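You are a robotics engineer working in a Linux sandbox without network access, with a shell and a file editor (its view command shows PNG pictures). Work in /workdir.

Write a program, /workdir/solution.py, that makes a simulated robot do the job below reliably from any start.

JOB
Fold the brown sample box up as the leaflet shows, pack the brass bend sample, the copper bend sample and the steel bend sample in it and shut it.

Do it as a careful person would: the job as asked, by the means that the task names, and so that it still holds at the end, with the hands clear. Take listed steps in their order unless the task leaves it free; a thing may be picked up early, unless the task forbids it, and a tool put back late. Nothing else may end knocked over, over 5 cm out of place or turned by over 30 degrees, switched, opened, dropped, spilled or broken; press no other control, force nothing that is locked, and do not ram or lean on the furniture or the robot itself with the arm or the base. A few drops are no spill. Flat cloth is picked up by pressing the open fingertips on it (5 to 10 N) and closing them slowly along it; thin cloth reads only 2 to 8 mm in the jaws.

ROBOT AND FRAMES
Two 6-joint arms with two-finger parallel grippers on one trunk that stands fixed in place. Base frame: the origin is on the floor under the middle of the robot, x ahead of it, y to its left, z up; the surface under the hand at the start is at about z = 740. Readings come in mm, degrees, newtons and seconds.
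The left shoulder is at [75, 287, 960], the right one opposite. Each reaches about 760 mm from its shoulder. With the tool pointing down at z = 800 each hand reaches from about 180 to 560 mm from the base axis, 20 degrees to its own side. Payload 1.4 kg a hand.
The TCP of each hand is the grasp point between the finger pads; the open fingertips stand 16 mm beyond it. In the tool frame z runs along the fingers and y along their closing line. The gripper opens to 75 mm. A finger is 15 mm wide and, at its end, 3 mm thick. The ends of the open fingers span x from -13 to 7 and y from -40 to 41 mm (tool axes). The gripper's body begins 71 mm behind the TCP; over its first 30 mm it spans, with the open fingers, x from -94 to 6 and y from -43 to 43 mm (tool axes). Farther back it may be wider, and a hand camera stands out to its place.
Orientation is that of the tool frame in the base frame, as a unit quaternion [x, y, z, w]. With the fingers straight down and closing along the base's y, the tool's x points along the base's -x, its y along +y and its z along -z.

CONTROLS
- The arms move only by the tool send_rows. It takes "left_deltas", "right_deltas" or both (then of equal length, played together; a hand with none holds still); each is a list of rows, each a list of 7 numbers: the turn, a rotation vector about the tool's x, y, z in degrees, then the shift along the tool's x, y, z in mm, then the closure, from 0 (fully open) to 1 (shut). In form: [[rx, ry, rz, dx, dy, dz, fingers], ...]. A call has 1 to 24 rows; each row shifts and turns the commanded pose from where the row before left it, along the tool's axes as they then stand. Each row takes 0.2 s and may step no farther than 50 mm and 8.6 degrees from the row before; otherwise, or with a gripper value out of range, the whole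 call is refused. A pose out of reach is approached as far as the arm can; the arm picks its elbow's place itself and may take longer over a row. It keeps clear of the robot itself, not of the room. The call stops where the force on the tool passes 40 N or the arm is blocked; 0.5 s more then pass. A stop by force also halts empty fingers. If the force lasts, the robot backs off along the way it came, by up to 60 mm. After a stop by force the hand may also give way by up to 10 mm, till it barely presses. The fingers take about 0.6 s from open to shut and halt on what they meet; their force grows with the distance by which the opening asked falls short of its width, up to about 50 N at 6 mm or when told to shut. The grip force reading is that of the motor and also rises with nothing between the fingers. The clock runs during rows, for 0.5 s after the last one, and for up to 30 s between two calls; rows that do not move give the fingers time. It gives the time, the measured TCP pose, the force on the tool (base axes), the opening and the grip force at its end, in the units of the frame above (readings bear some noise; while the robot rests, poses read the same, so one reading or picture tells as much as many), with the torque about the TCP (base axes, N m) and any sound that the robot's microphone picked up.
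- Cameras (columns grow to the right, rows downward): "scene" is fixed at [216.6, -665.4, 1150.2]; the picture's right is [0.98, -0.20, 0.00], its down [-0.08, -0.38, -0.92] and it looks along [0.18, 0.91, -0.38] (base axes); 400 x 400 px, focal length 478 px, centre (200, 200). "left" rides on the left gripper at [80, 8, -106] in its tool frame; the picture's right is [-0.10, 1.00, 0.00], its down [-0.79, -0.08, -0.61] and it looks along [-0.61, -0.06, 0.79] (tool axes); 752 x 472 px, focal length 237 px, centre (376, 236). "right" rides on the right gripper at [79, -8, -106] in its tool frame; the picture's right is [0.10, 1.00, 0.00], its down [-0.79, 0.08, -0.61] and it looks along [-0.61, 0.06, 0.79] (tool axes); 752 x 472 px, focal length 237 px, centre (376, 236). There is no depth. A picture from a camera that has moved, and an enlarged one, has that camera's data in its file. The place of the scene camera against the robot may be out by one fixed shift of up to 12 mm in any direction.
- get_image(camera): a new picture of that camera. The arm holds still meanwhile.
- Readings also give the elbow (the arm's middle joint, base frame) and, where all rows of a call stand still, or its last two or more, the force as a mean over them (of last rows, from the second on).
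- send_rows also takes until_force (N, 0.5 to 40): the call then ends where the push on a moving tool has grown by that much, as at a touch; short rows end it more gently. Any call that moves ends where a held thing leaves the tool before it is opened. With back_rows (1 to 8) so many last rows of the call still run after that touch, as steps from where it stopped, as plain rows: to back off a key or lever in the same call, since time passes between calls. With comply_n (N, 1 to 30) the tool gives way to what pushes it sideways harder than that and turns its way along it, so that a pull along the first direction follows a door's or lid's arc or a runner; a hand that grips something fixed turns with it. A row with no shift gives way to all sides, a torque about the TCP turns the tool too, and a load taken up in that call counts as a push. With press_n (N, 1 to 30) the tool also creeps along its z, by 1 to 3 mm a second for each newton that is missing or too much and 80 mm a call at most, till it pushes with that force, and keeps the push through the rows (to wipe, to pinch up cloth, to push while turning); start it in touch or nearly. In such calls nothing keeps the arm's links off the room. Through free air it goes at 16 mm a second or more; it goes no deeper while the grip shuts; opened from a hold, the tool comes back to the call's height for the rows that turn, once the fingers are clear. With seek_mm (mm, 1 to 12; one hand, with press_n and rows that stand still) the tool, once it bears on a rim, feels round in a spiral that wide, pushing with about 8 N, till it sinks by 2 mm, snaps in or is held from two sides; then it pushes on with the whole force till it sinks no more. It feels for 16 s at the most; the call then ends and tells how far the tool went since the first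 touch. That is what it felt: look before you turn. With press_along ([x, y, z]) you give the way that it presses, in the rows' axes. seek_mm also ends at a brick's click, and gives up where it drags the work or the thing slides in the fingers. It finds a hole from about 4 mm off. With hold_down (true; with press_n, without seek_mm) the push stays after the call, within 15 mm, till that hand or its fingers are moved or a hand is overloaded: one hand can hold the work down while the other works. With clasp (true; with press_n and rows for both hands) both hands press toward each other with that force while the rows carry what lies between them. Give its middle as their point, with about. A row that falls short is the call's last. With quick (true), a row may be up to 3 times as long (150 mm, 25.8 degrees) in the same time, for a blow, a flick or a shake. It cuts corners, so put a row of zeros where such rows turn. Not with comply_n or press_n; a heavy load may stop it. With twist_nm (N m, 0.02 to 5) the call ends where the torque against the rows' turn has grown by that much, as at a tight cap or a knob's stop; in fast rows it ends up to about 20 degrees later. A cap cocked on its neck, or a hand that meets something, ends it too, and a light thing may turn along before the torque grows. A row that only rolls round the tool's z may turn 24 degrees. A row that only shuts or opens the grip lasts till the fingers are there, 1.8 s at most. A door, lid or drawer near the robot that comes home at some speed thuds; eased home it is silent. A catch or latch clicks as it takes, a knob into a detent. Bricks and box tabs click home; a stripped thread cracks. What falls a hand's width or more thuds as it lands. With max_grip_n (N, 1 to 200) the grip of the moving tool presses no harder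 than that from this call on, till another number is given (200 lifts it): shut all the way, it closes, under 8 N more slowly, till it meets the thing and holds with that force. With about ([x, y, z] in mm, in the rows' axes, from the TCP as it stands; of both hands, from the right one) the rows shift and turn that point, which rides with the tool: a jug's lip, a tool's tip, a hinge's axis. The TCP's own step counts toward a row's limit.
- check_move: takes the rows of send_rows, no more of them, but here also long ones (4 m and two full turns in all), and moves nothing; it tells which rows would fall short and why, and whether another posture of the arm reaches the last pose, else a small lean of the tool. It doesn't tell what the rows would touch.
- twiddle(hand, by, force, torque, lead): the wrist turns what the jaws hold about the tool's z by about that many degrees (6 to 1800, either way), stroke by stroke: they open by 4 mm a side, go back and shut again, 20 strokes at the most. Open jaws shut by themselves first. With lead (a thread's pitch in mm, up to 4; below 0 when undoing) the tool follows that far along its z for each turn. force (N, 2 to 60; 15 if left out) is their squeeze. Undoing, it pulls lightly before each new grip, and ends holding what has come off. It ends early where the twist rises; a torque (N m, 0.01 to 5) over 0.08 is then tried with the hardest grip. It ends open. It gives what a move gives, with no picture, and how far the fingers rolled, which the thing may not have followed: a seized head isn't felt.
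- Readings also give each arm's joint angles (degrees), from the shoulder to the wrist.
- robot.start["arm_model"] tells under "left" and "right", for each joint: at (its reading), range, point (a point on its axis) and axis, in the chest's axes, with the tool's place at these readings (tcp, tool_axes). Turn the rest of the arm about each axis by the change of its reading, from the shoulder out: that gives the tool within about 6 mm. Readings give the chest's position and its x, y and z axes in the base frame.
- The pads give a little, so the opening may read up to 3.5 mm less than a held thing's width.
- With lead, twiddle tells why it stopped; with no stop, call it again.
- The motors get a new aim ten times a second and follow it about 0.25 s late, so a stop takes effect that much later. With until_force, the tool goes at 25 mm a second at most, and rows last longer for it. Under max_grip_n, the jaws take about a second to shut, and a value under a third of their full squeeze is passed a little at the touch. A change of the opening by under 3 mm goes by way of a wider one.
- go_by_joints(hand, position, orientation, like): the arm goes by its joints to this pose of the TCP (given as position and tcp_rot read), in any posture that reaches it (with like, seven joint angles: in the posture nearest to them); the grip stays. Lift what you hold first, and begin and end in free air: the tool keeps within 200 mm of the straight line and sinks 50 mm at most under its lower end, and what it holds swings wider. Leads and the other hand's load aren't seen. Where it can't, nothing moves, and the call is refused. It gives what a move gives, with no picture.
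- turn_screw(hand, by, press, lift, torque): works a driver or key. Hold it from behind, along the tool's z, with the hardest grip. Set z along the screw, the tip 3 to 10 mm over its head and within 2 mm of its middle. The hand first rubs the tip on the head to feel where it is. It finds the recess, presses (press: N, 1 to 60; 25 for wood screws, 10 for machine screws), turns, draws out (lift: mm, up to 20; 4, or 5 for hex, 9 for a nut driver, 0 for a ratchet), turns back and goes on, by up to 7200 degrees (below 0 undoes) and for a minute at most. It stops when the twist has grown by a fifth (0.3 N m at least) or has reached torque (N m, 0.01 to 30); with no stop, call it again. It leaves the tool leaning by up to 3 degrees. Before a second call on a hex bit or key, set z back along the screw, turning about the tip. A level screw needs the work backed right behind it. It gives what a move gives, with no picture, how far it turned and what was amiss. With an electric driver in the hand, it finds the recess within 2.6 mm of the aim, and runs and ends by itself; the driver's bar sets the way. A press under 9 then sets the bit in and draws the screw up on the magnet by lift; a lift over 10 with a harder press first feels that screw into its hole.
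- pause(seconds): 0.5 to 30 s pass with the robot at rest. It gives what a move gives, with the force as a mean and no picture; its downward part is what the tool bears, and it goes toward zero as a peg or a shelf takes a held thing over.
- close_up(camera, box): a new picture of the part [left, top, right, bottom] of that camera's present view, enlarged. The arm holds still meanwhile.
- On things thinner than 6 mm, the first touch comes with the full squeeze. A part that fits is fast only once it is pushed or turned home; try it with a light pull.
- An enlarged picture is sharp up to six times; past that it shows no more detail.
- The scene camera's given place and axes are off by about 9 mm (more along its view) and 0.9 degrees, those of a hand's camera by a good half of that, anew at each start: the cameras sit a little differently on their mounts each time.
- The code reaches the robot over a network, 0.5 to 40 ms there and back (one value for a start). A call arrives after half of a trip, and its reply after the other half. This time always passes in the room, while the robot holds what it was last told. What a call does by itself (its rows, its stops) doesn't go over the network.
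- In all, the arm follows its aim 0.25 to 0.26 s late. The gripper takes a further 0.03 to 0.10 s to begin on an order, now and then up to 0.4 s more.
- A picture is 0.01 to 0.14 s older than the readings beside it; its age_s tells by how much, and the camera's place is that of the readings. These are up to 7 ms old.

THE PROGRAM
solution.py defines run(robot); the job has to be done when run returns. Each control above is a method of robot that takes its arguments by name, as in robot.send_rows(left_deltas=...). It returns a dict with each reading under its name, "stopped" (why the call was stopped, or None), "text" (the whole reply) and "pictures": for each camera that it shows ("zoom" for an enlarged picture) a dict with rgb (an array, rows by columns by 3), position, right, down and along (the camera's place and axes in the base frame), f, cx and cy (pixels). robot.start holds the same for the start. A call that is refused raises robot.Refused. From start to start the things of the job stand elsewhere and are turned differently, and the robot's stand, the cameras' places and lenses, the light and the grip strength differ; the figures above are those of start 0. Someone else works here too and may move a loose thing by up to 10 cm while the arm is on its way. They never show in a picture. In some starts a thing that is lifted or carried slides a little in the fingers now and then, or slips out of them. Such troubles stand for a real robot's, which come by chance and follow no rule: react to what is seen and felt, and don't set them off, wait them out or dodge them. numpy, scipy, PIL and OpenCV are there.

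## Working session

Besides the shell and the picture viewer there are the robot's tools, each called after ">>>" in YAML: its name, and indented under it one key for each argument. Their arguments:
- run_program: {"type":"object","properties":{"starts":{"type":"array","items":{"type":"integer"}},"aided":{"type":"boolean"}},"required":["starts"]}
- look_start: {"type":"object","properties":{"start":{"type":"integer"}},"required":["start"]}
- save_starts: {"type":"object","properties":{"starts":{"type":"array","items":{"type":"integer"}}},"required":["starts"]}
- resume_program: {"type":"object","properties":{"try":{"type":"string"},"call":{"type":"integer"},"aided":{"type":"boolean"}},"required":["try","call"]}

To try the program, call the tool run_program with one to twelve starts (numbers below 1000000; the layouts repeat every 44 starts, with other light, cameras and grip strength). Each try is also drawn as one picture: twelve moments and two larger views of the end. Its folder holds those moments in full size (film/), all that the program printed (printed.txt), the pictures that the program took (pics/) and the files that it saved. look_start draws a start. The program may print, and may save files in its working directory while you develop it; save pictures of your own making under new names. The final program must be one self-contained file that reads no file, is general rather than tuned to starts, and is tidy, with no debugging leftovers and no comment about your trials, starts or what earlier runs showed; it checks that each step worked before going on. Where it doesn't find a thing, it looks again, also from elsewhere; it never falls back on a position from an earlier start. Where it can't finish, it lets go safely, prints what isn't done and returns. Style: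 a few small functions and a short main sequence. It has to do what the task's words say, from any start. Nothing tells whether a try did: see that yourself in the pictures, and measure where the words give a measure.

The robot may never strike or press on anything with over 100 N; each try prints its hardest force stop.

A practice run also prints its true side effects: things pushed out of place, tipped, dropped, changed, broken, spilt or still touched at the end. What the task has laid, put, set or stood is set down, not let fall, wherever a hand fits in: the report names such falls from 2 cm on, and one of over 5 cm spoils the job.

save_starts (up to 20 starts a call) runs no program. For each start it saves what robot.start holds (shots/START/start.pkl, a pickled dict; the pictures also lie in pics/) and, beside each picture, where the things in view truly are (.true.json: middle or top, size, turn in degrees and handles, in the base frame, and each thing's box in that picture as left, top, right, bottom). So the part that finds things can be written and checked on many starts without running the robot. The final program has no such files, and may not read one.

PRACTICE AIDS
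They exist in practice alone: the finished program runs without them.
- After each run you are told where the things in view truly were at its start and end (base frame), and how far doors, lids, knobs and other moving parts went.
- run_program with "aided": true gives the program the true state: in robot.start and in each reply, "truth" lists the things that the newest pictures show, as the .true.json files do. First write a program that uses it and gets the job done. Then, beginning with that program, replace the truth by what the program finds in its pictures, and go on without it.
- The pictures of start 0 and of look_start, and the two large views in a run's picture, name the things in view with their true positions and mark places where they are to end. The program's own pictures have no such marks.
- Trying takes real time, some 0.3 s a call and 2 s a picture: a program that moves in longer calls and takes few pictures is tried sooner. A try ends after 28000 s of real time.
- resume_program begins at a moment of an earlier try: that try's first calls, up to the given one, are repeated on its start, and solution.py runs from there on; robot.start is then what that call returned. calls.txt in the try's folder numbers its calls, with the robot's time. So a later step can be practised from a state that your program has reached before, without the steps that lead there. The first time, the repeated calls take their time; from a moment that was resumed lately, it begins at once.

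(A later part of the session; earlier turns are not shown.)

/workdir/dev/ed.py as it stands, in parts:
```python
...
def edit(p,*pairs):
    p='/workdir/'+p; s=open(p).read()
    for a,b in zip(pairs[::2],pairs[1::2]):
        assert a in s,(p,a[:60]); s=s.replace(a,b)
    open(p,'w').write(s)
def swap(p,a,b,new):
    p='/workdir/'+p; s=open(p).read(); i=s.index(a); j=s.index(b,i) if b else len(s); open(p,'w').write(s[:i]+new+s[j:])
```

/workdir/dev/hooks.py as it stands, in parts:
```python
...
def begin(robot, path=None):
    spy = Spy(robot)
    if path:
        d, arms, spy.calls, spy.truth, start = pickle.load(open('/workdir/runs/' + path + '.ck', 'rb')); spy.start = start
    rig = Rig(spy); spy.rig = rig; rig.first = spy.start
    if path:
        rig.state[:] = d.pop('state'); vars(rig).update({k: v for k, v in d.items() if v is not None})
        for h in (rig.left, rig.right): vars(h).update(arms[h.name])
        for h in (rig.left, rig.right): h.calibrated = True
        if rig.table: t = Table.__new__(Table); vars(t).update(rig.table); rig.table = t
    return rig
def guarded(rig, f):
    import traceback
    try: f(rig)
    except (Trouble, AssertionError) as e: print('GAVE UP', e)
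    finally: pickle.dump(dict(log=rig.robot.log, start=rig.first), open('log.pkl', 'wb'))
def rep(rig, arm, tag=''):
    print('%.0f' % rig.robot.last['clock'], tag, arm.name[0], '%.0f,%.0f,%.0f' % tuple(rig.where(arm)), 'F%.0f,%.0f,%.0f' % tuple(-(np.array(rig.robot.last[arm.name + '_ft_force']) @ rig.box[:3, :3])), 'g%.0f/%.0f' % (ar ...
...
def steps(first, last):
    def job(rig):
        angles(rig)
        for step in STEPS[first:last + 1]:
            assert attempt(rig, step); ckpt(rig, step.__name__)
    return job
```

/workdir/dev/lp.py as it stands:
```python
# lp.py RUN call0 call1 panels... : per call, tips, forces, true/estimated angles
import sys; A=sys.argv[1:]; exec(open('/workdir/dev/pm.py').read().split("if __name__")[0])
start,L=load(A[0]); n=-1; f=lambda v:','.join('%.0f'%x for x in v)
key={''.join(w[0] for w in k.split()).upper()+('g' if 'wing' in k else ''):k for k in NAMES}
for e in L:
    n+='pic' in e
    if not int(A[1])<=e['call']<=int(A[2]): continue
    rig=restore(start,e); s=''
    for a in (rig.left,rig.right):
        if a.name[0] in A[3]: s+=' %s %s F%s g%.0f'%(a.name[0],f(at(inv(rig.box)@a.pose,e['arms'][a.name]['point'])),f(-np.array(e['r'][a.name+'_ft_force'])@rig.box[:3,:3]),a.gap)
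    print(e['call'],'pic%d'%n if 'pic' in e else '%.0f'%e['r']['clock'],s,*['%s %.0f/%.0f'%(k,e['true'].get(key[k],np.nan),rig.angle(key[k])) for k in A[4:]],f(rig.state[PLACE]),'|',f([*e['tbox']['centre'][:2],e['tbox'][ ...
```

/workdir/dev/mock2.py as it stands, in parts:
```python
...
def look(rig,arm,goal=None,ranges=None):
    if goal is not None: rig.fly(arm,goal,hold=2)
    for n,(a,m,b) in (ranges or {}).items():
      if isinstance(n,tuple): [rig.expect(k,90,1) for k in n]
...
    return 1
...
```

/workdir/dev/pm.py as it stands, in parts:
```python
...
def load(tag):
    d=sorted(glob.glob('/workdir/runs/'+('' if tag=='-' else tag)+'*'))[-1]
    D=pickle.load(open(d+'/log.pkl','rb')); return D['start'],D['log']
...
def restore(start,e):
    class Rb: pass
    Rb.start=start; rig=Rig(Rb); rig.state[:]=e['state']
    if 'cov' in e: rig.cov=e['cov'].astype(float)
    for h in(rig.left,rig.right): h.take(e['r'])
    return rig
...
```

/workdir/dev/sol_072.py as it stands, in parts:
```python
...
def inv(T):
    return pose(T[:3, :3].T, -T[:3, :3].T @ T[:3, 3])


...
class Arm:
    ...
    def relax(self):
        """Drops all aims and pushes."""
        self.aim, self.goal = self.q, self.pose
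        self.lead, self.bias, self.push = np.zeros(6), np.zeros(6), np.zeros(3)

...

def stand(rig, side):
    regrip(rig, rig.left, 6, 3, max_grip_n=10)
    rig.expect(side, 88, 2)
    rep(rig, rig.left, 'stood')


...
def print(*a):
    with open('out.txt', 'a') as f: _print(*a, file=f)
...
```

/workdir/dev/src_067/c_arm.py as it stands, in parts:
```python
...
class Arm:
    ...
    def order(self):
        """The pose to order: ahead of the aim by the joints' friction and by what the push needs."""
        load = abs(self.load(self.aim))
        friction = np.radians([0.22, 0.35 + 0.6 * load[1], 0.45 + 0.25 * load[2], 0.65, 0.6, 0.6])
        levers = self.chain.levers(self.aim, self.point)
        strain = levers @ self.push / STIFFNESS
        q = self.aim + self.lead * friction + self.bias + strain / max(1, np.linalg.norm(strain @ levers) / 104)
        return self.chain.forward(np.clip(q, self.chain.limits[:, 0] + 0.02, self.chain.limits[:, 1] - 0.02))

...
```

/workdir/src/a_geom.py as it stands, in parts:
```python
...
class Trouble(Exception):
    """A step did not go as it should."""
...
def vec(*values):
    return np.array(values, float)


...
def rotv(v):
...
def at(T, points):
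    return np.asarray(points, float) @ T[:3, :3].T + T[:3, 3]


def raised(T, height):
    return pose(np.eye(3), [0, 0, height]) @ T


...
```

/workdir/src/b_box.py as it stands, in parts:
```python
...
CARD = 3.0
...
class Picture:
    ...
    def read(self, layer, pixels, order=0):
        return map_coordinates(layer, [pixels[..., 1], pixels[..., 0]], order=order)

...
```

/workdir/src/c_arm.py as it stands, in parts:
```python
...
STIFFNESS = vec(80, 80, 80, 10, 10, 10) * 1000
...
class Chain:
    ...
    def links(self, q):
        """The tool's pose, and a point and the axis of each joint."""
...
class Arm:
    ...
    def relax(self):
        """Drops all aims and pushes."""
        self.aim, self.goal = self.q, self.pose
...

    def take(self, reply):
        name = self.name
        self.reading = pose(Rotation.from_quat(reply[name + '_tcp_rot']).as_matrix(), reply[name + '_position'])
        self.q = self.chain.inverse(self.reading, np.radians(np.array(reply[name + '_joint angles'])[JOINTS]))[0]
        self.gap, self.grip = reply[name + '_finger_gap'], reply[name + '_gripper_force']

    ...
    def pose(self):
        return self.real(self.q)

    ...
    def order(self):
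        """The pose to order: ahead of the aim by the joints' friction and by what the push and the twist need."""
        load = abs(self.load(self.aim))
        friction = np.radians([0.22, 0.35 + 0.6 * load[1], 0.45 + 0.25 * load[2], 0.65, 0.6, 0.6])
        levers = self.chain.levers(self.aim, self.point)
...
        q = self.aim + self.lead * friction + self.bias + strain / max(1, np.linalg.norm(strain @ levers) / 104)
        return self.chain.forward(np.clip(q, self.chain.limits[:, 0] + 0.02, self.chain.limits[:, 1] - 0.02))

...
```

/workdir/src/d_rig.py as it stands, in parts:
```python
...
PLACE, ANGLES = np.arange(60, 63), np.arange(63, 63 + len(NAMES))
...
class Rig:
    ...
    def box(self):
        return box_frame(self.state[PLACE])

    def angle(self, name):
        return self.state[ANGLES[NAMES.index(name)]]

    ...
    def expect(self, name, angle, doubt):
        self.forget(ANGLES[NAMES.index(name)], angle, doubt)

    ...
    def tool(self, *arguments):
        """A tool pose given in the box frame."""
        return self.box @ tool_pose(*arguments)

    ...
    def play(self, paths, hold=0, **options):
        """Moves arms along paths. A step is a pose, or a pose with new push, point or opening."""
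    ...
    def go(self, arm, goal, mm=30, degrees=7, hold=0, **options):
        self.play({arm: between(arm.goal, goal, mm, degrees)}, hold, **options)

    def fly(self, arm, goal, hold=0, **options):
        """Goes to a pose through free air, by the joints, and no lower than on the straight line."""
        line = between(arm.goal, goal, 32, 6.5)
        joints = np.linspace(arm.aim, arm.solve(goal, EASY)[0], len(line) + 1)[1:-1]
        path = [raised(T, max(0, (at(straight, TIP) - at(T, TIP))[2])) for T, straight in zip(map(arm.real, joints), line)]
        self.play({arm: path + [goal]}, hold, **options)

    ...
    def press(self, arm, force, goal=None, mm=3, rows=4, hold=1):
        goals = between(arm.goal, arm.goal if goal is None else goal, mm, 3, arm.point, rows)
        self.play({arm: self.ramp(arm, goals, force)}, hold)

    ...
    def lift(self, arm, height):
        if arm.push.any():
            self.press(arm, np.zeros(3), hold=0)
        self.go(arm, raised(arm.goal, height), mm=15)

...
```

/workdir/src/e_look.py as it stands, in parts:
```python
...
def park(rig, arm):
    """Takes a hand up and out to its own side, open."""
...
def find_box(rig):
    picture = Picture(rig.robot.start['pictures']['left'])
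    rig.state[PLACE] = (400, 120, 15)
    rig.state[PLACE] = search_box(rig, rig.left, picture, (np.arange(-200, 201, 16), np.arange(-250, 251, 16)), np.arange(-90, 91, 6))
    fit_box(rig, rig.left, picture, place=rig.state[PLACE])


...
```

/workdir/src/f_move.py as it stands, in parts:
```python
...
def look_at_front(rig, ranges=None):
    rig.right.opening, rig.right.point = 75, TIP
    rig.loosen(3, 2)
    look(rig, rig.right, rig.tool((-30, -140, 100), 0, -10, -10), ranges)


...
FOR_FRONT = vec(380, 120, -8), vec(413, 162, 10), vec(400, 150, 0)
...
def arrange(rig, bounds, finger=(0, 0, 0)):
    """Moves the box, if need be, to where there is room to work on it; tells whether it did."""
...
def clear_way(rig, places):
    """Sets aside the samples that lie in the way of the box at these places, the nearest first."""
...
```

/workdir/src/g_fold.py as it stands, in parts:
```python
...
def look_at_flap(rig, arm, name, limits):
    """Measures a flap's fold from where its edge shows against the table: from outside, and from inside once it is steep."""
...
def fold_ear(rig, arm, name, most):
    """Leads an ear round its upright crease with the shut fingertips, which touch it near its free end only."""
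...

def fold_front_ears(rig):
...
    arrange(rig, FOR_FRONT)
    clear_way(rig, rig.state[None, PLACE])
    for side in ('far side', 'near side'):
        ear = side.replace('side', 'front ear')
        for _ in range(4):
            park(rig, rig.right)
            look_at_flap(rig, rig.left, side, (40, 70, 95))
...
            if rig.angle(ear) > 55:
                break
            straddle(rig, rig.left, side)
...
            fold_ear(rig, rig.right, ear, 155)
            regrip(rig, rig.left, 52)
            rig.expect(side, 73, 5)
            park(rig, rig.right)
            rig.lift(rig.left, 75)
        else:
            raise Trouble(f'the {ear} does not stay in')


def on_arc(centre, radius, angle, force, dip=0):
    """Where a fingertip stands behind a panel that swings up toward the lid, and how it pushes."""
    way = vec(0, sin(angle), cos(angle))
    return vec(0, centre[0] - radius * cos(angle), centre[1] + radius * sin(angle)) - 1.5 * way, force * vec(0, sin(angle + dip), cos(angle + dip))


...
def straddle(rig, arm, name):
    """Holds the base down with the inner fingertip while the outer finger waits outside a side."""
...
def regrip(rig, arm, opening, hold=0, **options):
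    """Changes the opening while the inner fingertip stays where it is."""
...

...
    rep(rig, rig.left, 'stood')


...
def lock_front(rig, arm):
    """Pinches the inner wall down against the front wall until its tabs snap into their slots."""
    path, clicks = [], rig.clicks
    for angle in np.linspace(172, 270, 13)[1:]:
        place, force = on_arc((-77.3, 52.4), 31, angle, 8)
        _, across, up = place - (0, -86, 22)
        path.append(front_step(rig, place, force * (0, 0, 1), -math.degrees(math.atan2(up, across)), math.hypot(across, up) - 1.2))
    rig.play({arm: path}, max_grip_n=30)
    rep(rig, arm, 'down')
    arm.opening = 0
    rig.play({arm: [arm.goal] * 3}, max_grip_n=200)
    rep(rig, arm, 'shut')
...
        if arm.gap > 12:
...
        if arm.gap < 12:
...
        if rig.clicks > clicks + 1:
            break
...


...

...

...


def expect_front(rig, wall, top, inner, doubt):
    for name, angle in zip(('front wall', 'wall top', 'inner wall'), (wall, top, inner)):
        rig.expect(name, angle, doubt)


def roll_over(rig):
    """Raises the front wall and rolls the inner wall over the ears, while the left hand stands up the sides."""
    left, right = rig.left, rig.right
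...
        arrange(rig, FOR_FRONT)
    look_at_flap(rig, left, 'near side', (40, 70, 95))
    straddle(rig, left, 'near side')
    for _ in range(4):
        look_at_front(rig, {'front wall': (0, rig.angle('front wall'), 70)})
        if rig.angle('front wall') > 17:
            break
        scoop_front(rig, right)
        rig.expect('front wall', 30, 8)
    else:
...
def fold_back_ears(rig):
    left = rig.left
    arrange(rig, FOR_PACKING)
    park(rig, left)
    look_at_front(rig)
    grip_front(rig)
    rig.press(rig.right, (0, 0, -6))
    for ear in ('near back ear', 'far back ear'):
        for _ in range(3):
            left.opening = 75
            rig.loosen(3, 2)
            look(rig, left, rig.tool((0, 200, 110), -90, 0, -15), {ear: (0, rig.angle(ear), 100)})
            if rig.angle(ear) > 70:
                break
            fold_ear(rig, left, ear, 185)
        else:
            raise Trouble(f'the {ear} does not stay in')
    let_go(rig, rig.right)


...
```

```bash
cd /workdir; cat > /tmp/e.py <<'E'
exec(open('dev/ed.py').read())
edit('src/c_arm.py',
"self.lead, self.bias, self.push = np.zeros(6), np.zeros(6), np.zeros(3)",
"self.lead, self.bias, self.push, self.twist = np.zeros(6), np.zeros(6), np.zeros(3), np.zeros(3)",
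"strain = levers @ self.push / STIFFNESS",
"strain = (levers @ self.push + self.chain.links(self.aim)[2] @ self.twist) / STIFFNESS",
"and by what the push needs", "and by what the push and the twist need")
swap('src/g_fold.py', "def fold_front_ears(rig):", "def on_arc(", '''def fold_front_ears(rig):
    """Folds each front ear in with the right hand while the left one keeps its side from giving way."""
    arrange(rig, FOR_FRONT)
    clear_way(rig, rig.state[None, PLACE])
    for side in ('far side', 'near side'):
        ear = side.replace('side', 'front ear')
        for _ in range(4):
            park(rig, rig.right)
            look_at_flap(rig, rig.left, side, (40, 70, 95))
            look(rig, rig.left, ranges={ear: (0, 0, 100)})
            rep(rig, rig.left, 'sees ear %.0f' % rig.angle(ear))
            if rig.angle(ear) > 55:
                break
            straddle(rig, rig.left, side)
            stand(rig, side, 18)
            look_at_front(rig, {side: (70, 82, 92)})
            rep(rig, rig.left, 'sees side %.0f' % rig.angle(side))
            fold_ear(rig, rig.right, ear, 155)
            regrip(rig, rig.left, 52)
            rig.expect(side, 73, 5)
            park(rig, rig.right)
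            rig.lift(rig.left, 75)
        else:
            raise Trouble(f'the {ear} does not stay in')


''')
edit('src/g_fold.py', '''def stand(rig, side):
    regrip(rig, rig.left, 6, 3, max_grip_n=10)
    rig.expect(side, 88, 2)
''', '''def stand(rig, side, opening=6):
    regrip(rig, rig.left, opening, 3, max_grip_n=10)
    rig.expect(side, 92 - 0.6 * opening, 2)
''')
swap('src/g_fold.py', "    for _ in range(3):\n        if arm.gap > 12:", "def expect_front(", '''    for roll in (7, 10, 13, 15):
        if arm.gap > 12:
            rock(rig, arm, -8, 0)
        if arm.gap < 12:
            rock(rig, arm, roll, 14)
        if rig.clicks > clicks + 1:
            break
    return rig.clicks > clicks


def rock(rig, arm, roll, force):
    """Rolls the squeezing hand about the top of the wall and back, which draws the inner wall down (or up) along it."""
    rest, axis, pivot = arm.goal, -rig.box[:3, 0], at(rig.box, (0, -82, 52))

    def step(share):
        R = rotv(axis * math.radians(roll * share))
        return pose(R, pivot - R @ pivot) @ rest, dict(twist=170 * roll * share * axis, push=vec(0, 0, -force * min(1, 2 * share)))

    rig.play({arm: [step(share) for share in np.linspace(0, 1, 7)[1:]]}, 1)
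    rep(rig, arm, 'rock %d' % roll)
    rig.play({arm: [step(share) for share in np.linspace(1, 0, 5)[1:]]})
    rep(rig, arm, 'back')


''')
edit('src/g_fold.py', '''    left, right = rig.left, rig.right
    arrange(rig, FOR_FRONT)
    look_at_flap(rig, left, 'near side', (40, 70, 95))''', '''    left, right = rig.left, rig.right
    if rig.angle('front wall') < 17:
        arrange(rig, FOR_FRONT)
    look_at_flap(rig, left, 'near side', (40, 70, 95))''')
edit('dev/hooks.py', "        for h in (rig.left, rig.right): h.calibrated = True\n", "        for h in (rig.left, rig.right): h.calibrated = True\n")
E
python3 /tmp/e.py; cat dev/ed.py; cat > dev/y4.py <<'E'
def run(robot):
    if robot.start['clock'] > 500: guarded(begin(robot, '072_start12/fold_front_ears'), steps(3, 3))
    else: guarded(begin(robot, '072_start4/raise_sides'), steps(2, 3))
E
sh dev/mk2 y2 3 8; sh dev/mk2 y4
```

```text
import re
def edit(p,*pairs):
    p='/workdir/'+p; s=open(p).read()
    for a,b in zip(pairs[::2],pairs[1::2]):
        assert a in s,(p,a[:60]); s=s.replace(a,b)
    open(p,'w').write(s)
def swap(p,a,b,new):
    p='/workdir/'+p; s=open(p).read(); i=s.index(a); j=s.index(b,i) if b else len(s); open(p,'w').write(s[:i]+new+s[j:])
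```

>>> resume_program:
  try: "072_start12"
  call: 633
  aided: true

```text
start 12: the program ran to its end; ended at 641 s after 111 calls; force stops 0; side effects: none; picture: runs/073_start12/film.png
truly, at the start (base frame, mm): brown sample box middle [489.0, 232.0, 741.0], turned 7.0 degrees; brass bend sample middle [513.0, -93.0, 749.0], turned -150.0 degrees; brown sample box inside top [489.0, 233.0, 743.0], turned 7.0 degrees; copper bend sample middle [425.0, -90.0, 749.0], turned -131.0 degrees; steel bend sample middle [662.0, -54.0, 749.0], turned -149.0 degrees; brown sample box left front ear middle [400.0, 109.0, 741.0], turned to -0.0 degrees (shut 90.0, open 0.0); brown sample box left side middle [386.0, 218.0, 741.0], turned to -0.0 degrees (shut 90.0, open 0.0); brown sample box front wall middle [503.0, 123.0, 741.0], turned to -0.0 degrees (shut 90.0, open 0.0); brown sample box wall top middle [507.0, 94.0, 741.0], turned to -0.0 degrees (shut 90.0, open 0.0); brown sample box left back ear middle [372.0, 327.0, 741.0], turned to 0.0 degrees (shut 90.0, open 0.0); brown sample box inner wall middle [511.0, 66.0, 741.0], turned to -0.0 degrees (shut 90.0, open 0.0); brown sample box back wall middle [475.0, 340.0, 741.0], turned to -0.0 degrees (shut 90.0, open 0.0); brown sample box right front ear middle [607.0, 136.0, 741.0], turned to -0.0 degrees (shut 90.0, open 0.0); brown sample box right side middle [593.0, 245.0, 741.0], turned to -0.0 degrees (shut 90.0, open 0.0); brown sample box left lid wing middle [368.0, 435.0, 741.0], turned to 0.0 degrees (shut 90.0, open 0.0); brown sample box lid middle [462.0, 444.0, 741.0], turned to 0.0 degrees (shut 90.0, open 0.0)
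truly, at the end (base frame, mm): brown sample box middle [383.0, 147.0, 742.0], turned 0.0 degrees; brass bend sample middle [548.0, -138.0, 749.0], turned -162.0 degrees; brown sample box inside top [383.0, 148.0, 743.0], turned 0.0 degrees; copper bend sample middle [318.0, -122.0, 749.0], turned -146.0 degrees; steel bend sample middle [662.0, -54.0, 749.0], turned -149.0 degrees; brown sample box wall top middle [383.0, 66.0, 793.0], turned to 78.3 degrees (shut 90.0, open 0.0); brown sample box right side middle [462.0, 147.0, 767.0], turned to 90.2 degrees (shut 90.0, open 0.0); brown sample box left side middle [303.0, 147.0, 767.0], turned to 88.7 degrees (shut 90.0, open 0.0); brown sample box inner wall middle [383.0, 70.0, 769.0], turned to 100.7 degrees (shut 90.0, open 0.0); brown sample box front wall middle [383.0, 62.0, 767.0], turned to 89.6 degrees (shut 90.0, open 0.0); brown sample box left front ear middle [333.0, 66.0, 768.0], turned to 89.6 degrees (shut 90.0, open 0.0); brown sample box back wall middle [382.0, 257.0, 742.0], turned to -0.0 degrees (shut 90.0, open 0.0); brown sample box right back ear middle [462.0, 256.0, 767.0], turned to -0.9 degrees (shut 90.0, open 0.0); brown sample box left back ear middle [303.0, 256.0, 767.0], turned to -0.1 degrees (shut 90.0, open 0.0); brown sample box lid middle [382.0, 361.0, 741.0], turned to 0.0 degrees (shut 90.0, open 0.0); brown sample box right lid wing middle [476.0, 365.0, 742.0], turned to 0.2 degrees (shut 90.0, open 0.0)
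truly, parts that move: brown sample box left front ear turns from 90 (shut) to 0 (open) degrees: -0 at the start, -14.1 to 161.6 on the way, 89.6 at the end; brown sample box left side turns from 90 (shut) to 0 (open) degrees: -0 at the start, -0 to 141.8 on the way, 88.7 at the end; brown sample box front wall turns from 90 (shut) to 0 (open) degrees: -0 at the start, -0.2 to 90.9 on the way, 89.6 at the end; brown sample box wall top turns from 90 (shut) to 0 (open) degrees: -0 at the start, -0 to 95.2 on the way, 78.3 at the end; brown sample box left back ear turns from 90 (shut) to 0 (open) degrees: 0 at the start, -14.1 to 0.6 on the way, -0.1 at the end; brown sample box inner wall turns from 90 (shut) to 0 (open) degrees: -0 at the start, -0 to 107.3 on the way, 100.7 at the end; brown sample box back wall turns from 90 (shut) to 0 (open) degrees: -0 at the start, -0 to 3.2 on the way, -0 at the end; brown sample box right front ear turns from 90 (shut) to 0 (open) degrees: -0 at the start, -6.1 to 167.2 on the way, 89.6 at the end
```

```bash
cd /workdir; ls runs | tail -3; cat runs/073*/out.txt
```

```text
072_start4
072_start7
073_start12
572 felt r -1,-203,1 F3,2,-5 g75/0 
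576 front r -0,-203,1 F-0,1,-1 g75/0 
578 under r -1,-185,3 F2,2,-2 g75/0 
580 up r 4,-158,62 F0,1,3 g75/0 FW=16 WT=17 IW=17 BW=3
581 up r 3,-104,96 F3,4,-0 g75/1 FW=58 BW=0
596 up r -28,-88,86 F2,3,-2 g54/0 NFE=86 FW=79 WT=13 IW=13
598 stood l -73,66,2 F2,-1,-17 g16/7 NS=92 NFE=90 NBE=0
599 over r -29,-64,79 F1,4,-4 g54/0 FFE=95 FW=90 WT=19 IW=19
601 over r -28,-54,67 F1,3,-7 g54/1 FS=76 FFE=104 WT=42 IW=24
602 over r -28,-51,56 F4,4,-9 g54/2 FS=82 FFE=112 WT=59
619 stood l 73,63,2 F-2,-0,-14 g11/0 NS=88 FS=87 FFE=115 WT=70
622 down r -29,-67,24 F3,6,-2 g21/27 FS=90 FFE=90 WT=95 IW=64 BW=2
623 shut r -30,-72,22 F3,5,-2 g9/57 WT=73 IW=107
!! 624.9 heard: click, click
625 rock 7 r -31,-77,18 F4,5,-16 g11/57 WT=81 IW=100 BW=0
626 back r -28,-74,21 F-1,-3,1 g9/57 WT=79 IW=102
641 rolled 87 92 89 l 1,15,108 F-3,1,-0 g75/0 
CKPT roll_front 744
```

```bash
cd /workdir; for s in 1 4 11 12 17 7; do echo "== $s"; grep -n -B2 -A1 -E "^[a-z_]+: " runs/072_start$s/out.txt | cut -c1-220; done
```

```text
== 1
9-240 over l 52,24,30 F-6,-0,-7 g75/1 FS=138 FFE=-6 FBE=-6
10-267 near side 0 g66/9N:1 g62/10N:38 -> 13 (seen 13) [390 142  -6]
11:raise_sides: left hand would fall short: row 4, 5 (row 4: the arm would meet the other arm; short by 3.0 mm and 0.0 degrees; another posture of the arm reaches the last pose)
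12-   at 302 raise_sides:1328>sweep:1303 [389. 141.  -7.] NS=14 FS=74 FFE=-1 FBE=-1
--
44-632 rock r -32,-64,25 F-1,-4,1 g8/52 WT=59 IW=121 BW=0
45-647 rolled 88 60 63 l 2,19,108 F-4,2,0 g75/0 NS=76 FS=74 NFE=75 FFE=87 FW=49 WT=38 IW=66
46:roll_front: the front wall does not hold the sides
47-   at 647 roll_front:1536 [394. 157.   9.] 
48-!! 681.0 stopped in row 16 (right hand): the arm was blocked (hand on something outside); the commanded pose is now the
49:roll_front: stopped in row 16 (right hand): the arm was blocked (hand on something outside); the commanded pose is now the measured one
50-   at 681 roll_front:1527>roll_over:1494>arrange:1034>drag:1843>drag:942>slide:908 [398. 163.   9.] NS=92 FS=93 NFE=130 FFE=139 FW=92
--
72-  look left (32, 75) [  5.7 119.1  -0. ] [403.7  22.8   4.6]
73-850 rolled 74 75 67 l -3,18,105 F-4,2,-0 g75/0 NS=72 FS=74 NFE=83 FFE=87 FW=42 WT=14 IW=57
74:roll_front: the front wall does not hold the sides
75-   at 850 roll_front:1536 [401. 146.   6.] 
== 4
43-564 rock r -27,-65,21 F-4,-5,1 g8/55 WT=63 IW=117 BW=0
44-578 rolled 68 79 55 l -2,19,108 F-3,2,-0 g75/0 NS=74 FS=74 NFE=73 FW=48 WT=37 IW=64
45:roll_front: the front wall does not hold the sides
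46-   at 578 roll_front:1536 [411. 164.   7.] 
--
61-682 rock r -9,-47,55 F-3,-4,-7 g0/42 
62-697 rolled 75 73 48 l 1,19,108 F-4,2,-0 g75/0 NS=74 FS=74 NFE=73 FFE=88 FW=49 WT=37 IW=64
63:roll_front: the front wall does not hold the sides
64-   at 697 roll_front:1536 [398. 142.  -1.] 
--
78-770 rock r -11,-48,55 F-1,-4,-8 g0/42 
79-785 rolled 77 71 44 l -0,22,108 F-3,1,1 g75/0 NS=73 FS=74 NFE=73 FFE=88 FW=49 WT=38 IW=63
80:roll_front: the front wall does not hold the sides
81-   at 785 roll_front:1536 [397. 149.  -0.] 
== 11
26-  look right (38, 106) [ 9.4 -7.2 -0.2] [389.6 157.   -2.4]
27-535 ear r 66,-42,32 F3,4,-0 g0/12 FS=92 FFE=170 FBE=4
28:fold_front_ears: the left hand cannot reach
29-   at 550 fold_front_ears:1363>look_at_flap:1202>leaned:422 [368. 166.  -8.] FS=75 FFE=88 FBE=1
--
59-796 rock r -31,-62,23 F-2,-6,0 g8/47 WT=59 IW=120 BW=0
60-810 rolled 68 80 62 l -1,17,108 F-3,2,0 g75/0 NS=74 FS=75 NFE=73 FFE=88 FW=49 WT=36 IW=65
61:roll_front: the front wall does not hold the sides
62-   at 810 roll_front:1536 [399. 153.   8.] 
63-!! 838.4 stopped in row 7 (right hand): the arm was blocked (hand on something outside); the commanded pose is now the 
64:roll_front: stopped in row 7 (right hand): the arm was blocked (hand on something outside); the commanded pose is now the measured one
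65-   at 838 roll_front:1527>roll_over:1494>arrange:1034>drag:1843>drag:942>slide:908 [394. 159.   8.] NS=87 FS=86 NFE=138 FFE=130 FW=92 IW=62
66-!! 874.2 stopped in row 5 (right hand): the arm was blocked (hand on something outside); the commanded pose is now the 
67:roll_front: stopped in row 5 (right hand): the arm was blocked (hand on something outside); the commanded pose is now the measured one
68-   at 874 roll_front:1527>roll_over:1494>arrange:1034>drag:1843>drag:942>slide:908 [394. 160.   8.] FFE=134 WT=44 IW=53
== 12
45-632 rock r -27,-65,19 F-4,-5,2 g8/57 WT=66 IW=114 BW=0
46-647 rolled 69 81 62 l 1,21,108 F-4,2,-0 g75/0 NS=75 FS=74 NFE=82 FFE=86 FW=51 WT=39 IW=65
47:roll_front: the front wall does not hold the sides
48-   at 647 roll_front:1536 [393. 148.   0.] 
--
63-720 rock r -27,-65,28 F-2,-3,-2 g8/57 WT=58 IW=121 BW=0
64-735 rolled 71 80 70 l -3,25,116 F-3,2,0 g75/0 NS=75 FS=74 NFE=84 FFE=86 FW=51 WT=38 IW=68
65:roll_front: the front wall does not hold the sides
66-   at 735 roll_front:1536 [387. 157.  -0.] 
--
82-825 rock r -27,-73,31 F-0,-2,-4 g8/54 WT=64 IW=116 BW=0
83-839 rolled 75 79 45 l 6,25,106 F-5,2,-0 g75/0 NS=77 FS=75 NFE=83 FFE=86 FW=52 WT=38 IW=68
84:roll_front: the front wall does not hold the sides
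85-   at 839 roll_front:1536 [397. 144.  -2.] 
== 17
== 7
3-107 take copper h-0 g26
4-!! 139.3 stopped in row 4 (right hand): the force on the tool passed its limit at 40 N (the readings are from after the
5:raise_sides: stopped in row 4 (right hand): the force on the tool passed its limit at 40 N (the readings are from after the stop); the commanded pose is now the measured one
6-   at 139 raise_sides:1323>bend:1262>arrange:1034>drag:1843>drag:942>slide:901>land:567 [445. 137.  22.] 
--
68-1020 near wing 27 g65/14N:29 g46/0N:86 g22/2N:124 -> 64 (seen 66) [393  40   2]
69-!! 1053.0 left hand out of reach, approached as far as the arm can: row 1 (row 1: the arm can't take that pose from this
70:crease_lid: a pose is out of reach
71-   at 1053 crease_lid:1574>bend:1267>curl:1252 [393.  40.   2.] FBE=91 IW=102 NWg=172 FWg=93
72-1086 tuck -0 g64/6N:-0 g58/0N:0 -> 0 (seen -1) [394  39   2]
73-!! 1098.1 stopped in row 5 (left hand): the force on the tool passed its limit at 40 N (the readings are from after the 
74:crease_lid: stopped in row 5 (left hand): the force on the tool passed its limit at 40 N (the readings are from after the stop); the commanded pose is now the measured one
75-   at 1098 crease_lid:1574>bend:1267>curl:1227>land:567 [394.  39.   2.] NWg=100
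```

```bash
cd /workdir; cat dev/sc dev/scan.py dev/mock2.py; sed -n 1,22p runs/072_start11/out.txt | cut -c1-170; sed -n '67,200p' runs/072_start17/out.txt | cut -c1-170
```

```text
cd /workdir; python3 dev/mock2.py 13 /workdir/dev/scan.py "$1" 2>&1 | cut -c1-230
# mock2.py S dev/scan.py : joint/arm/body margins of each step over box places
import io,contextlib,re
G['arrange']=lambda *a,**k:False; G['clear_way']=lambda *a:None
def pk(rig,n):
    g=rig.tool((*SAMPLES[n][1],6),0,0,-20); rig.fly(rig.right,raised(g,72)); rig.go(rig.right,g); rig.go(rig.right,raised(g,72))
G['pack']=pk
def one(k,place):
    global m
    m=M(); rig=_begin(m); rig.state[PLACE]=place; WORST.clear()
    A={2:{'inner wall':12,'near side':73,'far side':73},4:{n:90 for n in NAMES[1:] if 'front' in n or 'side' in n or n in('wall top','inner wall')},5:{'near back ear':90,'far back ear':90},7:{'near wing':90,'far wing':90,'tuck':55}}
    for j in A:
        if j<=k:
            for n,a in A[j].items(): rig.expect(n,a,1)
    G['park'](rig,rig.left); G['park'](rig,rig.right); WORST.clear()
    try:
        for j in ([2,3] if k==2 else [k]): G['STEPS'][j](rig)
    except Trouble as e: WORST['X'+str(e)[4:9]+' '+__import__('traceback').extract_tb(e.__traceback__)[2].name]=0
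    W={}
    for key,v in WORST.items():
        w=key.split(' '); kk=w[0].split('>')[-1][:9]+':'+''.join(x[:2] if x[0] in 'Ja' else x[0] for x in w[1:]) if key[0]!='X' else key
        if v<(4 if ' J' in key else 8): W[kk]=min(W.get(kk,99),v)
    print(k,place,*['%s=%d'%kv for kv in W.items()])
for k,P in eval(sys.argv[3]):
    for p in P: one(k,p)
import sys,pickle,json,numpy as np,os
os.chdir('/tmp')
G={}; exec(open('/workdir/solution.py').read(),G); globals().update({k:v for k,v in G.items() if not k.startswith('__')})
s=sys.argv[1]; st=pickle.load(open(f'/workdir/shots/{s}/start.pkl','rb'))
SPH=np.load('/workdir/dev/spheres.npy'); WORST={}
def watch(m):
    import traceback
    fn='>'.join([f.name for f in traceback.extract_stack() if f.name not in('<module>','run','guarded','job','call','send','play','fly','go','slide','feel','_drag','_rake','_find_sample','send_rows','watch','land','press','lift')])
    a=at(m.T['left'],SPH[:,:3]); b=at(m.T['right'],SPH[:,:3]*(1,-1,1))
    vals={'arms':(np.linalg.norm(a[:,None]-b,axis=2)-SPH[:,3][:,None]-SPH[:,3]).min()}
    for h,sg in(('left',1),('right',-1)):
        c=at(m.T[h],(80,8*sg,-106)); t=at(m.T[h],[(0,y*(m.r[h+'_finger_gap']/2+3),16) for y in(1,-1)])
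        vals['body '+h]=min(max(c[0]-197,c[2]-872),max(t[:,0].min()-175,t[:,2].min()-855))
        q=np.array(m.r[h+'_joint angles'])[JOINTS]; lim=np.degrees(m.ch[h].limits); g=np.minimum(q-lim[:,0],lim[:,1]-q); g[2]=min(g[2],167-q[2]); vals['J%d '%(g.argmin()+1)+h]=g.min()*3
    for k,v in vals.items():
        if v<20: WORST[fn+' '+k]=min(WORST.get(fn+' '+k,99),round(v/(3 if k[0]=='J' else 1)))
class M:
    Refused=Exception
    def __init__(s): s.start=st; s.r={k:(v if k!='text' else '') for k,v in st.items() if k in('stopped','clock','text') or k.startswith(('left_','right_'))}; s.ch={h:Chain(st['arm_model'][h],vec(0,0,960)) for h in('left','right')}; s.T={h:pose(Rotation.from_quat(st[h+'_tcp_rot']).as_matrix(),st[h+'_position']) for h in s.ch}
    def check_move(s,**k): return dict(text='ok')
    def send_rows(s,**k):
        for n in range(max(len(v) for a,v in k.items() if 'deltas' in a)):
          watch(s)
          for h in s.ch:
            for row in k.get(h+'_deltas',[])[n:n+1]:
                s.T[h]=s.T[h]@pose(rotv(np.radians(row[:3])),row[3:6]); a=np.array(s.r[h+'_joint angles'],float)
                q,e=s.ch[h].inverse(s.T[h],np.radians(a[JOINTS])); a[JOINTS]=np.degrees(q); s.r[h+'_joint angles']=a
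                s.r[h+'_position']=s.T[h][:3,3]; s.r[h+'_tcp_rot']=Rotation.from_matrix(s.T[h][:3,:3]).as_quat(); s.r[h+'_finger_gap']=75*(1-row[6]); s.r[h+'_gripper_force']=5
        s.r['clock']+=.5+.2*max(len(v) for n,v in k.items() if 'deltas' in n); return dict(s.r)
    def pause(s,seconds): return dict(s.r)
def look(rig,arm,goal=None,ranges=None):
    if goal is not None: rig.fly(arm,goal,hold=2)
    for n,(a,m,b) in (ranges or {}).items():
      if isinstance(n,tuple): [rig.expect(k,90,1) for k in n]
      else: rig.expect(n,m if n=="back wall" or m>=64 else m if ' ear' in n or n=='front wall' or m<3 or m==89 else min(m*1.4+5,55 if n=="tuck" else 73 if 'side' in n else 92),1)
    return 1
_grip=G['grip_front']
def grip_front(rig):
    try: _grip(rig)
    except Trouble as e:
        if 'not in' not in str(e): raise
G['grip_front']=grip_front
G['look']=look
_lock=G['lock_front']
G['lock_front']=lambda *a:(_lock(*a),True)[1]
TR={}
import glob
for f in glob.glob(f'/workdir/shots/{s}/pics/*.true.json'): TR.update({t['name']:t for t in json.load(open(f))['things']})
POS={n:np.r_[TR[n+' bend sample']['centre'][:2],TR[n+' bend sample']['yaw']] for n in SAMPLES}; SEEN={}
def sight(rig,arm,goal):
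    arm.opening,arm.point=75,TIP; rig.go(arm,goal,hold=2); P=Picture(st['pictures'][arm.name]); return P,arm.view(rig.state[arm.slots],arm.chain.inverse(axes_pose(np.eye(3),0*TIP) if 0 else pose(Rotation.from_quat(st[arm.name+'_tcp_rot']).as_matrix(),st[arm.name+'_position']),np.radians(np.array(st[arm.name+'_joint angles'])[JOINTS]))[0])
G['sight']=sight
G['spot_sample']=lambda n,S,near=None: POS[n] if near is None else near
G['sample_pose']=lambda n,P,V,g: np.r_[g[:2],POS[n][2]] if np.allclose(g[:2],POS[n][:2]) else np.r_[g[:2],60]
_take=G['take']
def take(rig,n,g): _take(rig,n,g); m.r['right_finger_gap']=rig.right.gap=30; return True
_put=G['put']
def put(rig,g,h): _put(rig,g,h); return True
G['take'],G['put']=take,put
def _ti(t,rig,S): t.top=np.minimum(GRID[...,1]+{'10':105,'17':-0+200,'18':250}.get(s,330),GRID[...,0]-{'18':335}.get(s,200)); t.free={'17':495,'11':540}.get(s,650)-GRID[...,0]
Table.__init__=_ti; G['ckpt']=lambda *a:None; G['note2']=lambda *a:None
for n in('fit_fingertips','peek'): G[n]=lambda *a,**k:None
Rig.picture=Rig.settle=lambda *a,**k:None
G['rep']=G['note']=lambda *a,**k:None
_begin=G['begin']
def begin(robot,*a):
    rig=_begin(robot,*a)
    for h in(rig.left,rig.right):
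        m.T[h.name]=h.ordered.copy(); q=np.zeros(7); q[JOINTS]=np.degrees(h.q); m.r[h.name+'_joint angles']=q; m.ch[h.name]=h.chain
        m.r[h.name+'_position']=h.reading[:3,3]; m.r[h.name+'_tcp_rot']=Rotation.from_matrix(h.reading[:3,:3]).as_quat(); m.r[h.name+'_finger_gap']=h.gap
    return rig
G['begin']=begin
m=M()
if len(sys.argv)>2: exec(open(sys.argv[2]).read())
else: run(m); print('time',m.r['clock']); [print(k,v) for k,v in WORST.items()]
CKPT survey 60
74 take copper h-2 g0
  saw copper [ 273. -278.  106.] err [ 7.  4. -3.] tilt 0
  saw copper [ 273. -280.  106.] err [ 7.  3. -3.] tilt 0
109 take brass h-1 g32
158 drag [321.  45. -12.] > [366. 145.   0.] = [363. 143.  -0.] [366. 147.   0.]
170 inner wall 0 g68/14N:0 g59/6N:26 -> 7 (seen 7) [362 140  -1]
186 inner wall 7 g66/14N:7 g58/5N:35 -> 12 (seen 14) [362 141  -1]
208 far side 0 g66/14N:0 g60/0N:6 -> 6 (seen 5) [364 142  -1]
226 far side 6 g67/14N:7 g62/6N:43 -> 16 (seen 15) [366 141  -1]
261 half l 103,24,33 F-9,-1,-2 g75/0 FS=59 WT=4 IW=12
265 over l 53,25,29 F-5,-1,-7 g75/0 FS=138 FFE=-7 FBE=-7
300 take steel h1 g36
  look left (16, 79) [11.2 -2.8 -0. ] [387.1 145.6  11.3]
350 drag [368. 141.  -0.] > [398. 145.   6.] = [377. 144.   2.] [379. 150.   2.]
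380 drag [377. 144.   2.] > [398. 145.   6.] = [384. 142.   5.] [386. 147.   5.]
393 drag [384. 142.   5.] > [398. 145.   6.] = [395. 143.   5.] [397. 149.   6.]
403 near side 0 g67/13N:0 g63/8N:38 -> 14 (seen 9) [397 141   5]
419 near side 14 g69/13N:15 g63/7N:52 -> 21 (seen 21) [395 142   5]
454 half l -100,25,33 F8,-1,0 g75/2 NS=58 FS=74 FFE=-1 FBE=-1
458 over l -47,19,29 F7,-0,-10 g75/2 NS=141 NFE=-11 NBE=-11
CKPT raise_sides 562
1078 tow [377.  31.  11.] > [393.  35.   0.] = [394.  34.  -0.]
1093 near wing 0 g70/14N:1 g63/8N:47 -> 18 (seen 22) [393  34   0]
1111 near wing 18 g64/9N:20 g54/7N:64 -> 29 (seen 32) [393  34   0]
1129 near wing 29 g65/14N:31 g46/0N:87 g24/1N:118 -> 61 (seen 62) [393  34   0]
1149 near wing 61 g62/0N:62 g34/0N:126 g37/0N:117 g27/0N:144 g22/13N:172 -> 90 (seen 91) [394  34   0]
1180 tuck 0 g65/14N:0 g60/4N:44 -> 17 (seen 17) [395  35   1]
1196 tuck 17 g64/8N:17 g54/7N:61 -> 27 (seen 28) [395  35   1]
1213 tuck 27 g64/8N:28 g48/0N:80 g24/0N:115 -> 58 (seen 58) [395  35   1]
CKPT crease_lid 1511
1227 lid -0 -0 l -8,203,236 F-3,1,-1 g75/0 FBE=91 WT=75 IW=104 NWg=90 FWg=91 T=58
1252 lifted l 1,161,210 F4,-4,2 g2/23 L=13 T=46
1255 lowered l -2,274,115 F0,0,-1 g2/23 L=2 T=57
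1258 free l -6,276,155 F1,1,1 g41/0 L=-0
1264 lid 15 -0 l -10,201,233 F-1,-0,1 g75/0 
1276 lid 16 -0 l -9,201,237 F-2,-1,-0 g75/0 
1284 up l -4,77,141 F-2,-1,-0 g0/0 BW=88 L=10
1288 over l -3,17,94 F3,-2,-4 g69/0 BW=90 L=58
1289 palm l -3,58,70 F3,-3,-7 g69/0 
1294 before r -0,-110,76 F3,2,-0 g0/32 
1295 down r 2,-87,75 F3,2,-1 g0/31 L=60
1297 down r -0,-67,66 F4,6,2 g0/31 T=93
1299 down r -1,-71,54 F-1,4,0 g0/31 L=65
1301 down r -2,-69,55 F-1,2,1 g0/32 L=77 T=105
1303 pressed l -3,25,52 F2,0,-16 g69/0 L=92 T=89
1308 free l 2,23,110 F-0,0,2 g69/0 
1313 lid 91 86 l -14,203,233 F4,-1,2 g75/0 
CKPT shut_box 1617
```

```bash
cd /workdir; sed -n 563,568p dev/sol_072.py; sed -n 21,34p runs/072_start11/out.txt | cut -c1-170; python3 - <<'E'
exec(open('/workdir/dev/pm.py').read().split("if __name__")[0])
f=lambda v:','.join('%.0f'%x for x in v)
for run,t0,t1,h in (('072_start7',130,141,'right'),('072_start7',1090,1100,'left'),('072_start7',1040,1055,'left')):
    D=pickle.load(open('/workdir/runs/'+run+'/log.pkl','rb')); start,L=D['start'],D['log']
    for e in L:
        if t0<=e['r']['clock']<=t1:
            rig=restore(start,e); a=getattr(rig,h); A=e['arms'][h]
            print(e['call'],e['r']['clock'],f(at(inv(rig.box)@a.pose,A['point'])),'goal',f(at(inv(rig.box)@A['goal'],A['point'])),'ord',f(at(inv(rig.box)@A['ordered'],A['point'])),'F',f(-np.array(e['r'][h+'_ft_force'])),'q',f(np.degrees(a.q)),e['r']['stopped'] and e['r']['stopped'][:30])
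    print()
E
```

```text
            self.send({arm: [(arm.order(), arm.opening)] * 2})

    def land(self, arm, goal, force):
        """Sets the tool down by position and only then builds up a push, which would drive it aside in the air."""
        self.go(arm, raised(goal, 9), hold=2)
        self.settle(arm, 1.5)
458 over l -47,19,29 F7,-0,-10 g75/2 NS=141 NFE=-11 NBE=-11
CKPT raise_sides 562
487 drag [401. 142.   2.] > [392. 150.   4.] = [386. 151.   2.] [388. 157.   2.]
502 stood l 72,64,2 F-3,-1,-12 g7/6 NS=73 FS=94 NFE=-1 NBE=-1
516 ear r 70,-40,38 F5,4,0 g0/15 FFE=10
  look right (38, 106) [ 9.4 -7.2 -0.2] [389.6 157.   -2.4]
535 ear r 66,-42,32 F3,4,-0 g0/12 FS=92 FFE=170 FBE=4
fold_front_ears: the left hand cannot reach
   at 550 fold_front_ears:1363>look_at_flap:1202>leaned:422 [368. 166.  -8.] FS=75 FFE=88 FBE=1
591 drag [366. 164.  -9.] > [392. 150.   4.] = [382. 147.   3.] [384. 152.   3.]
605 drag [382. 147.   3.] > [392. 150.   4.] = [393. 149.   3.] [396. 155.   4.]
620 stood l 71,63,2 F-4,-0,-10 g7/4 FS=92
650 stood l -76,63,2 F2,1,-15 g8/6 NS=96 FS=75
663 ear r -45,-85,27 F-2,13,-11 g0/10 NS=93 NFE=40 NBE=3
154 130.0 -305,-381,196 goal -307,-381,195 ord -306,-386,195 F -3,-0,-1 q -6,4,107,68,91,-6 None
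156 130.9 -305,-381,196 goal -307,-381,195 ord -306,-386,195 F -4,-1,-1 q -6,4,107,68,91,-6 None
158 132.5 -305,-381,196 goal -307,-381,195 ord -306,-386,195 F -3,-2,-1 q -6,4,107,67,91,-6 None
160 134.3 -305,-381,196 goal -307,-381,195 ord -306,-386,195 F -3,-0,-0 q -5,4,107,68,91,-5 None
162 138.0 -5,-37,56 goal 0,-40,63 ord -306,-386,195 F 1,1,-1 q 45,79,14,71,79,-43 None
164 139.3 -18,-43,5 goal 0,-40,12 ord 4,-30,61 F 4,4,0 q 46,75,32,59,79,-44 stopped in row 4 (right hand):

1278 1090.4 -8,261,0 goal -0,264,3 ord 9,240,-41 F -1,0,-29 q 8,43,102,44,119,11 None
1280 1091.7 -8,264,3 goal -0,264,3 ord 10,249,-30 F -2,3,-11 q 8,42,102,43,119,10 None
1282 1093.3 2,262,45 goal -0,264,68 ord 10,276,13 F -0,0,2 q 7,36,101,49,119,10 None
1284 1095.2 17,337,62 goal 20,341,85 ord 13,311,102 F 5,2,0 q -11,36,96,49,92,-8 None
1285 1095.2 17,337,62 goal 20,341,85 ord 25,352,85 F 5,2,0 q -11,36,96,49,92,-8 None
1287 1096.7 -1,260,55 goal 0,263,78 ord 25,313,84 F -4,-0,2 q -7,33,102,46,90,-5 None
1289 1098.1 -4,259,5 goal 0,263,12 ord 11,270,84 F 0,1,-4 q -7,40,106,37,90,-4 stopped in row 5 (left hand): 
1291 1099.3 -4,259,5 goal -4,259,5 ord -1,261,1 F 0,1,-1 q -7,40,106,37,90,-4 None

1218 1040.3 -31,229,2 goal -25,228,3 ord -24,235,-8 F -0,1,-18 q 17,24,133,24,92,-71 None
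1220 1041.3 -27,228,3 goal -25,228,3 ord -77,227,-26 F 3,1,-18 q 17,24,133,23,92,-71 None
1222 1042.5 -26,228,2 goal -25,228,3 ord -43,219,-20 F 6,1,-24 q 17,25,132,24,92,-71 None
1224 1044.3 -21,227,-0 goal -25,228,3 ord -47,220,-26 F 6,-0,-23 q 12,47,97,62,86,-77 None
1226 1046.7 -21,227,0 goal -25,228,3 ord 37,209,-49 F 2,2,-20 q 12,47,96,63,85,-77 None
1228 1048.3 -24,226,1 goal -25,228,3 ord 33,208,-38 F 1,1,-20 q 12,44,101,57,86,-77 None
1230 1050.7 -26,226,6 goal -25,228,3 ord 32,210,-34 F 1,0,-23 q 16,27,127,25,91,-72 None
1232 1053.0 1,228,8 goal -25,228,3 ord 2,216,-20 F -0,0,-3 q 15,27,127,25,92,-72 None
1234 1054.4 2,228,9 goal 1,228,8 ord 4,230,8 F 0,-0,-2 q 16,27,127,25,92,-72 None
```

```bash
cd /workdir; python3 dev/lp.py 072_start11 584 640 lr FS FFE | cut -c1-170; grep -n -i "reach" runs/072_start7/calls.txt | head -3 | cut -c1-600
```

```text
584 pic53  l 107,-19,84 F5,-3,1 g74 r -101,-480,196 F-3,1,-1 g74 FS 74/75 FFE -1/-0 386,151,2 | 388,157,2
586 491  l 35,-19,82 F-4,3,-1 g74 r -102,-481,196 F-1,0,-0 g74 FS 74/74 FFE -1/-0 386,152,2 | 388,157,2
587 pic54  l 35,-19,82 F-4,3,-1 g74 r -102,-481,196 F-1,0,-0 g74 FS 74/74 FFE -1/-0 386,152,2 | 388,157,2
589 493  l 73,66,77 F-4,1,0 g52 r -101,-480,196 F-2,0,-0 g74 FS 74/75 FFE -1/-0 385,151,2 | 388,157,2
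591 494  l 74,65,13 F-1,0,-1 g52 r -101,-480,196 F-2,-0,-1 g74 FS 74/75 FFE -1/-0 385,151,2 | 388,157,2
593 495  l 71,64,11 F-4,1,1 g52 r -101,-480,196 F-2,-0,1 g74 FS 74/75 FFE -1/-0 385,151,2 | 388,157,2
595 496  l 71,63,11 F-3,0,1 g52 r -102,-480,196 F-2,-0,0 g74 FS 74/75 FFE -1/-0 385,151,2 | 388,157,2
597 498  l 71,63,3 F0,-2,-4 g52 r -102,-480,196 F-1,0,-0 g74 FS 74/75 FFE -1/-0 385,151,2 | 388,157,2
599 500  l 70,64,2 F-3,-1,-10 g52 r -102,-480,196 F-3,-0,-0 g74 FS 74/75 FFE -1/-0 385,151,2 | 388,157,2
601 502  l 72,64,2 F-3,-1,-12 g7 r -102,-480,196 F-2,-1,1 g74 FS 94/75 FFE -1/-0 385,151,2 | 390,157,2
603 506  l 71,64,1 F-2,-1,-14 g7 r -31,-139,96 F3,1,0 g74 FS 94/88 FFE -1/-0 385,151,2 | 389,157,2
604 pic55  l 71,64,1 F-2,-1,-14 g7 r -31,-139,96 F3,1,0 g74 FS 94/88 FFE -1/-0 385,151,2 | 389,157,2
606 510  l 70,63,1 F-2,-1,-12 g7 r 100,-126,81 F5,3,-0 g11 FS 94/88 FFE -1/5 387,152,2 | 389,157,2
608 511  l 70,63,1 F-2,-1,-13 g7 r 101,-125,29 F-0,-1,-1 g0 FS 94/88 FFE -1/5 387,152,2 | 389,157,2
610 516  l 68,65,2 F-1,-1,-14 g7 r 70,-40,38 F5,4,0 g0 FS 95/88 FFE 10/5 387,152,2 | 377,169,-6
612 518  l 65,62,1 F-1,-1,-13 g7 r 53,-123,30 F5,2,-2 g0 FS 94/88 FFE 10/5 387,152,2 | 372,169,-8
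614 519  l 65,62,1 F-2,-2,-13 g7 r 55,-121,83 F0,-0,2 g0 FS 94/88 FFE 10/5 387,152,2 | 372,169,-8
616 523  l 65,62,1 F-1,-0,-13 g7 r -27,-142,98 F-3,-2,1 g75 FS 94/88 FFE 10/78 387,152,2 | 372,169,-8
617 pic56  l 65,62,1 F-1,-0,-13 g7 r -27,-142,98 F-3,-2,1 g75 FS 94/88 FFE 10/78 387,152,2 | 372,169,-8
619 528  l 73,62,1 F-1,-1,-14 g7 r 98,-126,86 F2,2,-2 g0 FS 94/94 FFE 10/11 369,165,-8 | 372,169,-8
621 530  l 73,62,1 F-1,-2,-14 g7 r 96,-129,30 F0,-2,-0 g0 FS 94/94 FFE 10/11 369,165,-8 | 372,169,-8
623 535  l 73,63,1 F-1,-1,-14 g7 r 66,-42,32 F3,4,-0 g0 FS 92/94 FFE 170/11 369,165,-8 | 371,171,-8
625 537  l 73,63,1 F-1,-3,-13 g7 r 53,-120,25 F-3,-2,2 g0 FS 92/94 FFE 126/11 369,165,-8 | 371,171,-8
627 538  l 73,63,1 F-2,-1,-14 g7 r 52,-119,81 F1,1,0 g0 FS 92/94 FFE 126/11 369,165,-8 | 371,171,-8
629 542  l 73,63,1 F-1,-1,-13 g7 r -28,-143,96 F-1,0,2 g75 FS 92/94 FFE 126/78 369,165,-8 | 371,171,-8
630 pic57  l 73,63,1 F-1,-1,-13 g7 r -28,-143,96 F-1,0,2 g75 FS 92/94 FFE 126/78 369,165,-8 | 371,171,-8
632 545  l 71,62,1 F3,-1,-17 g52 r -27,-144,96 F-0,0,2 g75 FS 75/94 FFE 88/78 368,166,-8 | 367,170,-8
634 548  l 71,62,1 F2,0,-17 g52 r 10,-498,192 F-3,-0,-2 g75 FS 75/73 FFE 88/78 368,166,-8 | 367,170,-8
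636 549  l 73,61,3 F3,-0,-5 g52 r 8,-500,193 F-2,0,-2 g75 FS 75/73 FFE 88/78 368,166,-8 | 367,170,-8
638 550  l 79,61,72 F0,0,2 g52 r 8,-500,192 F-3,-0,-1 g75 FS 75/73 FFE 88/78 368,166,-8 | 367,170,-8
640 552  l 104,61,75 F1,0,-1 g66 r 8,-500,192 F-2,0,-1 g75 FS 75/73 FFE 88/78 368,166,-8 | 367,170,-8
```

```bash
cd /workdir; cat > dev/y5.py <<'E'
def job(rig):
    arm = rig.left; find_box(rig)
    for point in ((0, 0, CARD), (40, 200, CARD)):
        arm.opening = 0
        goal = rig.tool(point, -70, 0, -15)
        rig.fly(arm, raised(goal, 60)); rig.go(arm, raised(goal, -12), mm=5, hold=2); rig.press(arm, (0, 0, -15)); rep(rig, arm, 'pressed')
        r = rig.robot.last
        try:
            T = arm.reading
            r = rig.robot.go_by_joints(hand='left', position=r['left_position'], orientation=r['left_tcp_rot'], like=r['left_joint angles'])
            print(r['text']); arm.take(r); arm.ordered = T; arm.relax()
        except rig.robot.Refused as e: print('refused', e)
        rep(rig, arm, 'reset')
        rig.lift(arm, 50); rig.play({arm: [arm.goal] * 4}); print('miss', (arm.pose - arm.goal)[:3, 3], np.degrees(arm.q - arm.aim))
def run(robot): guarded(begin(robot), job)
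E
sh dev/mk2 y5
```

```text
(no output)
```

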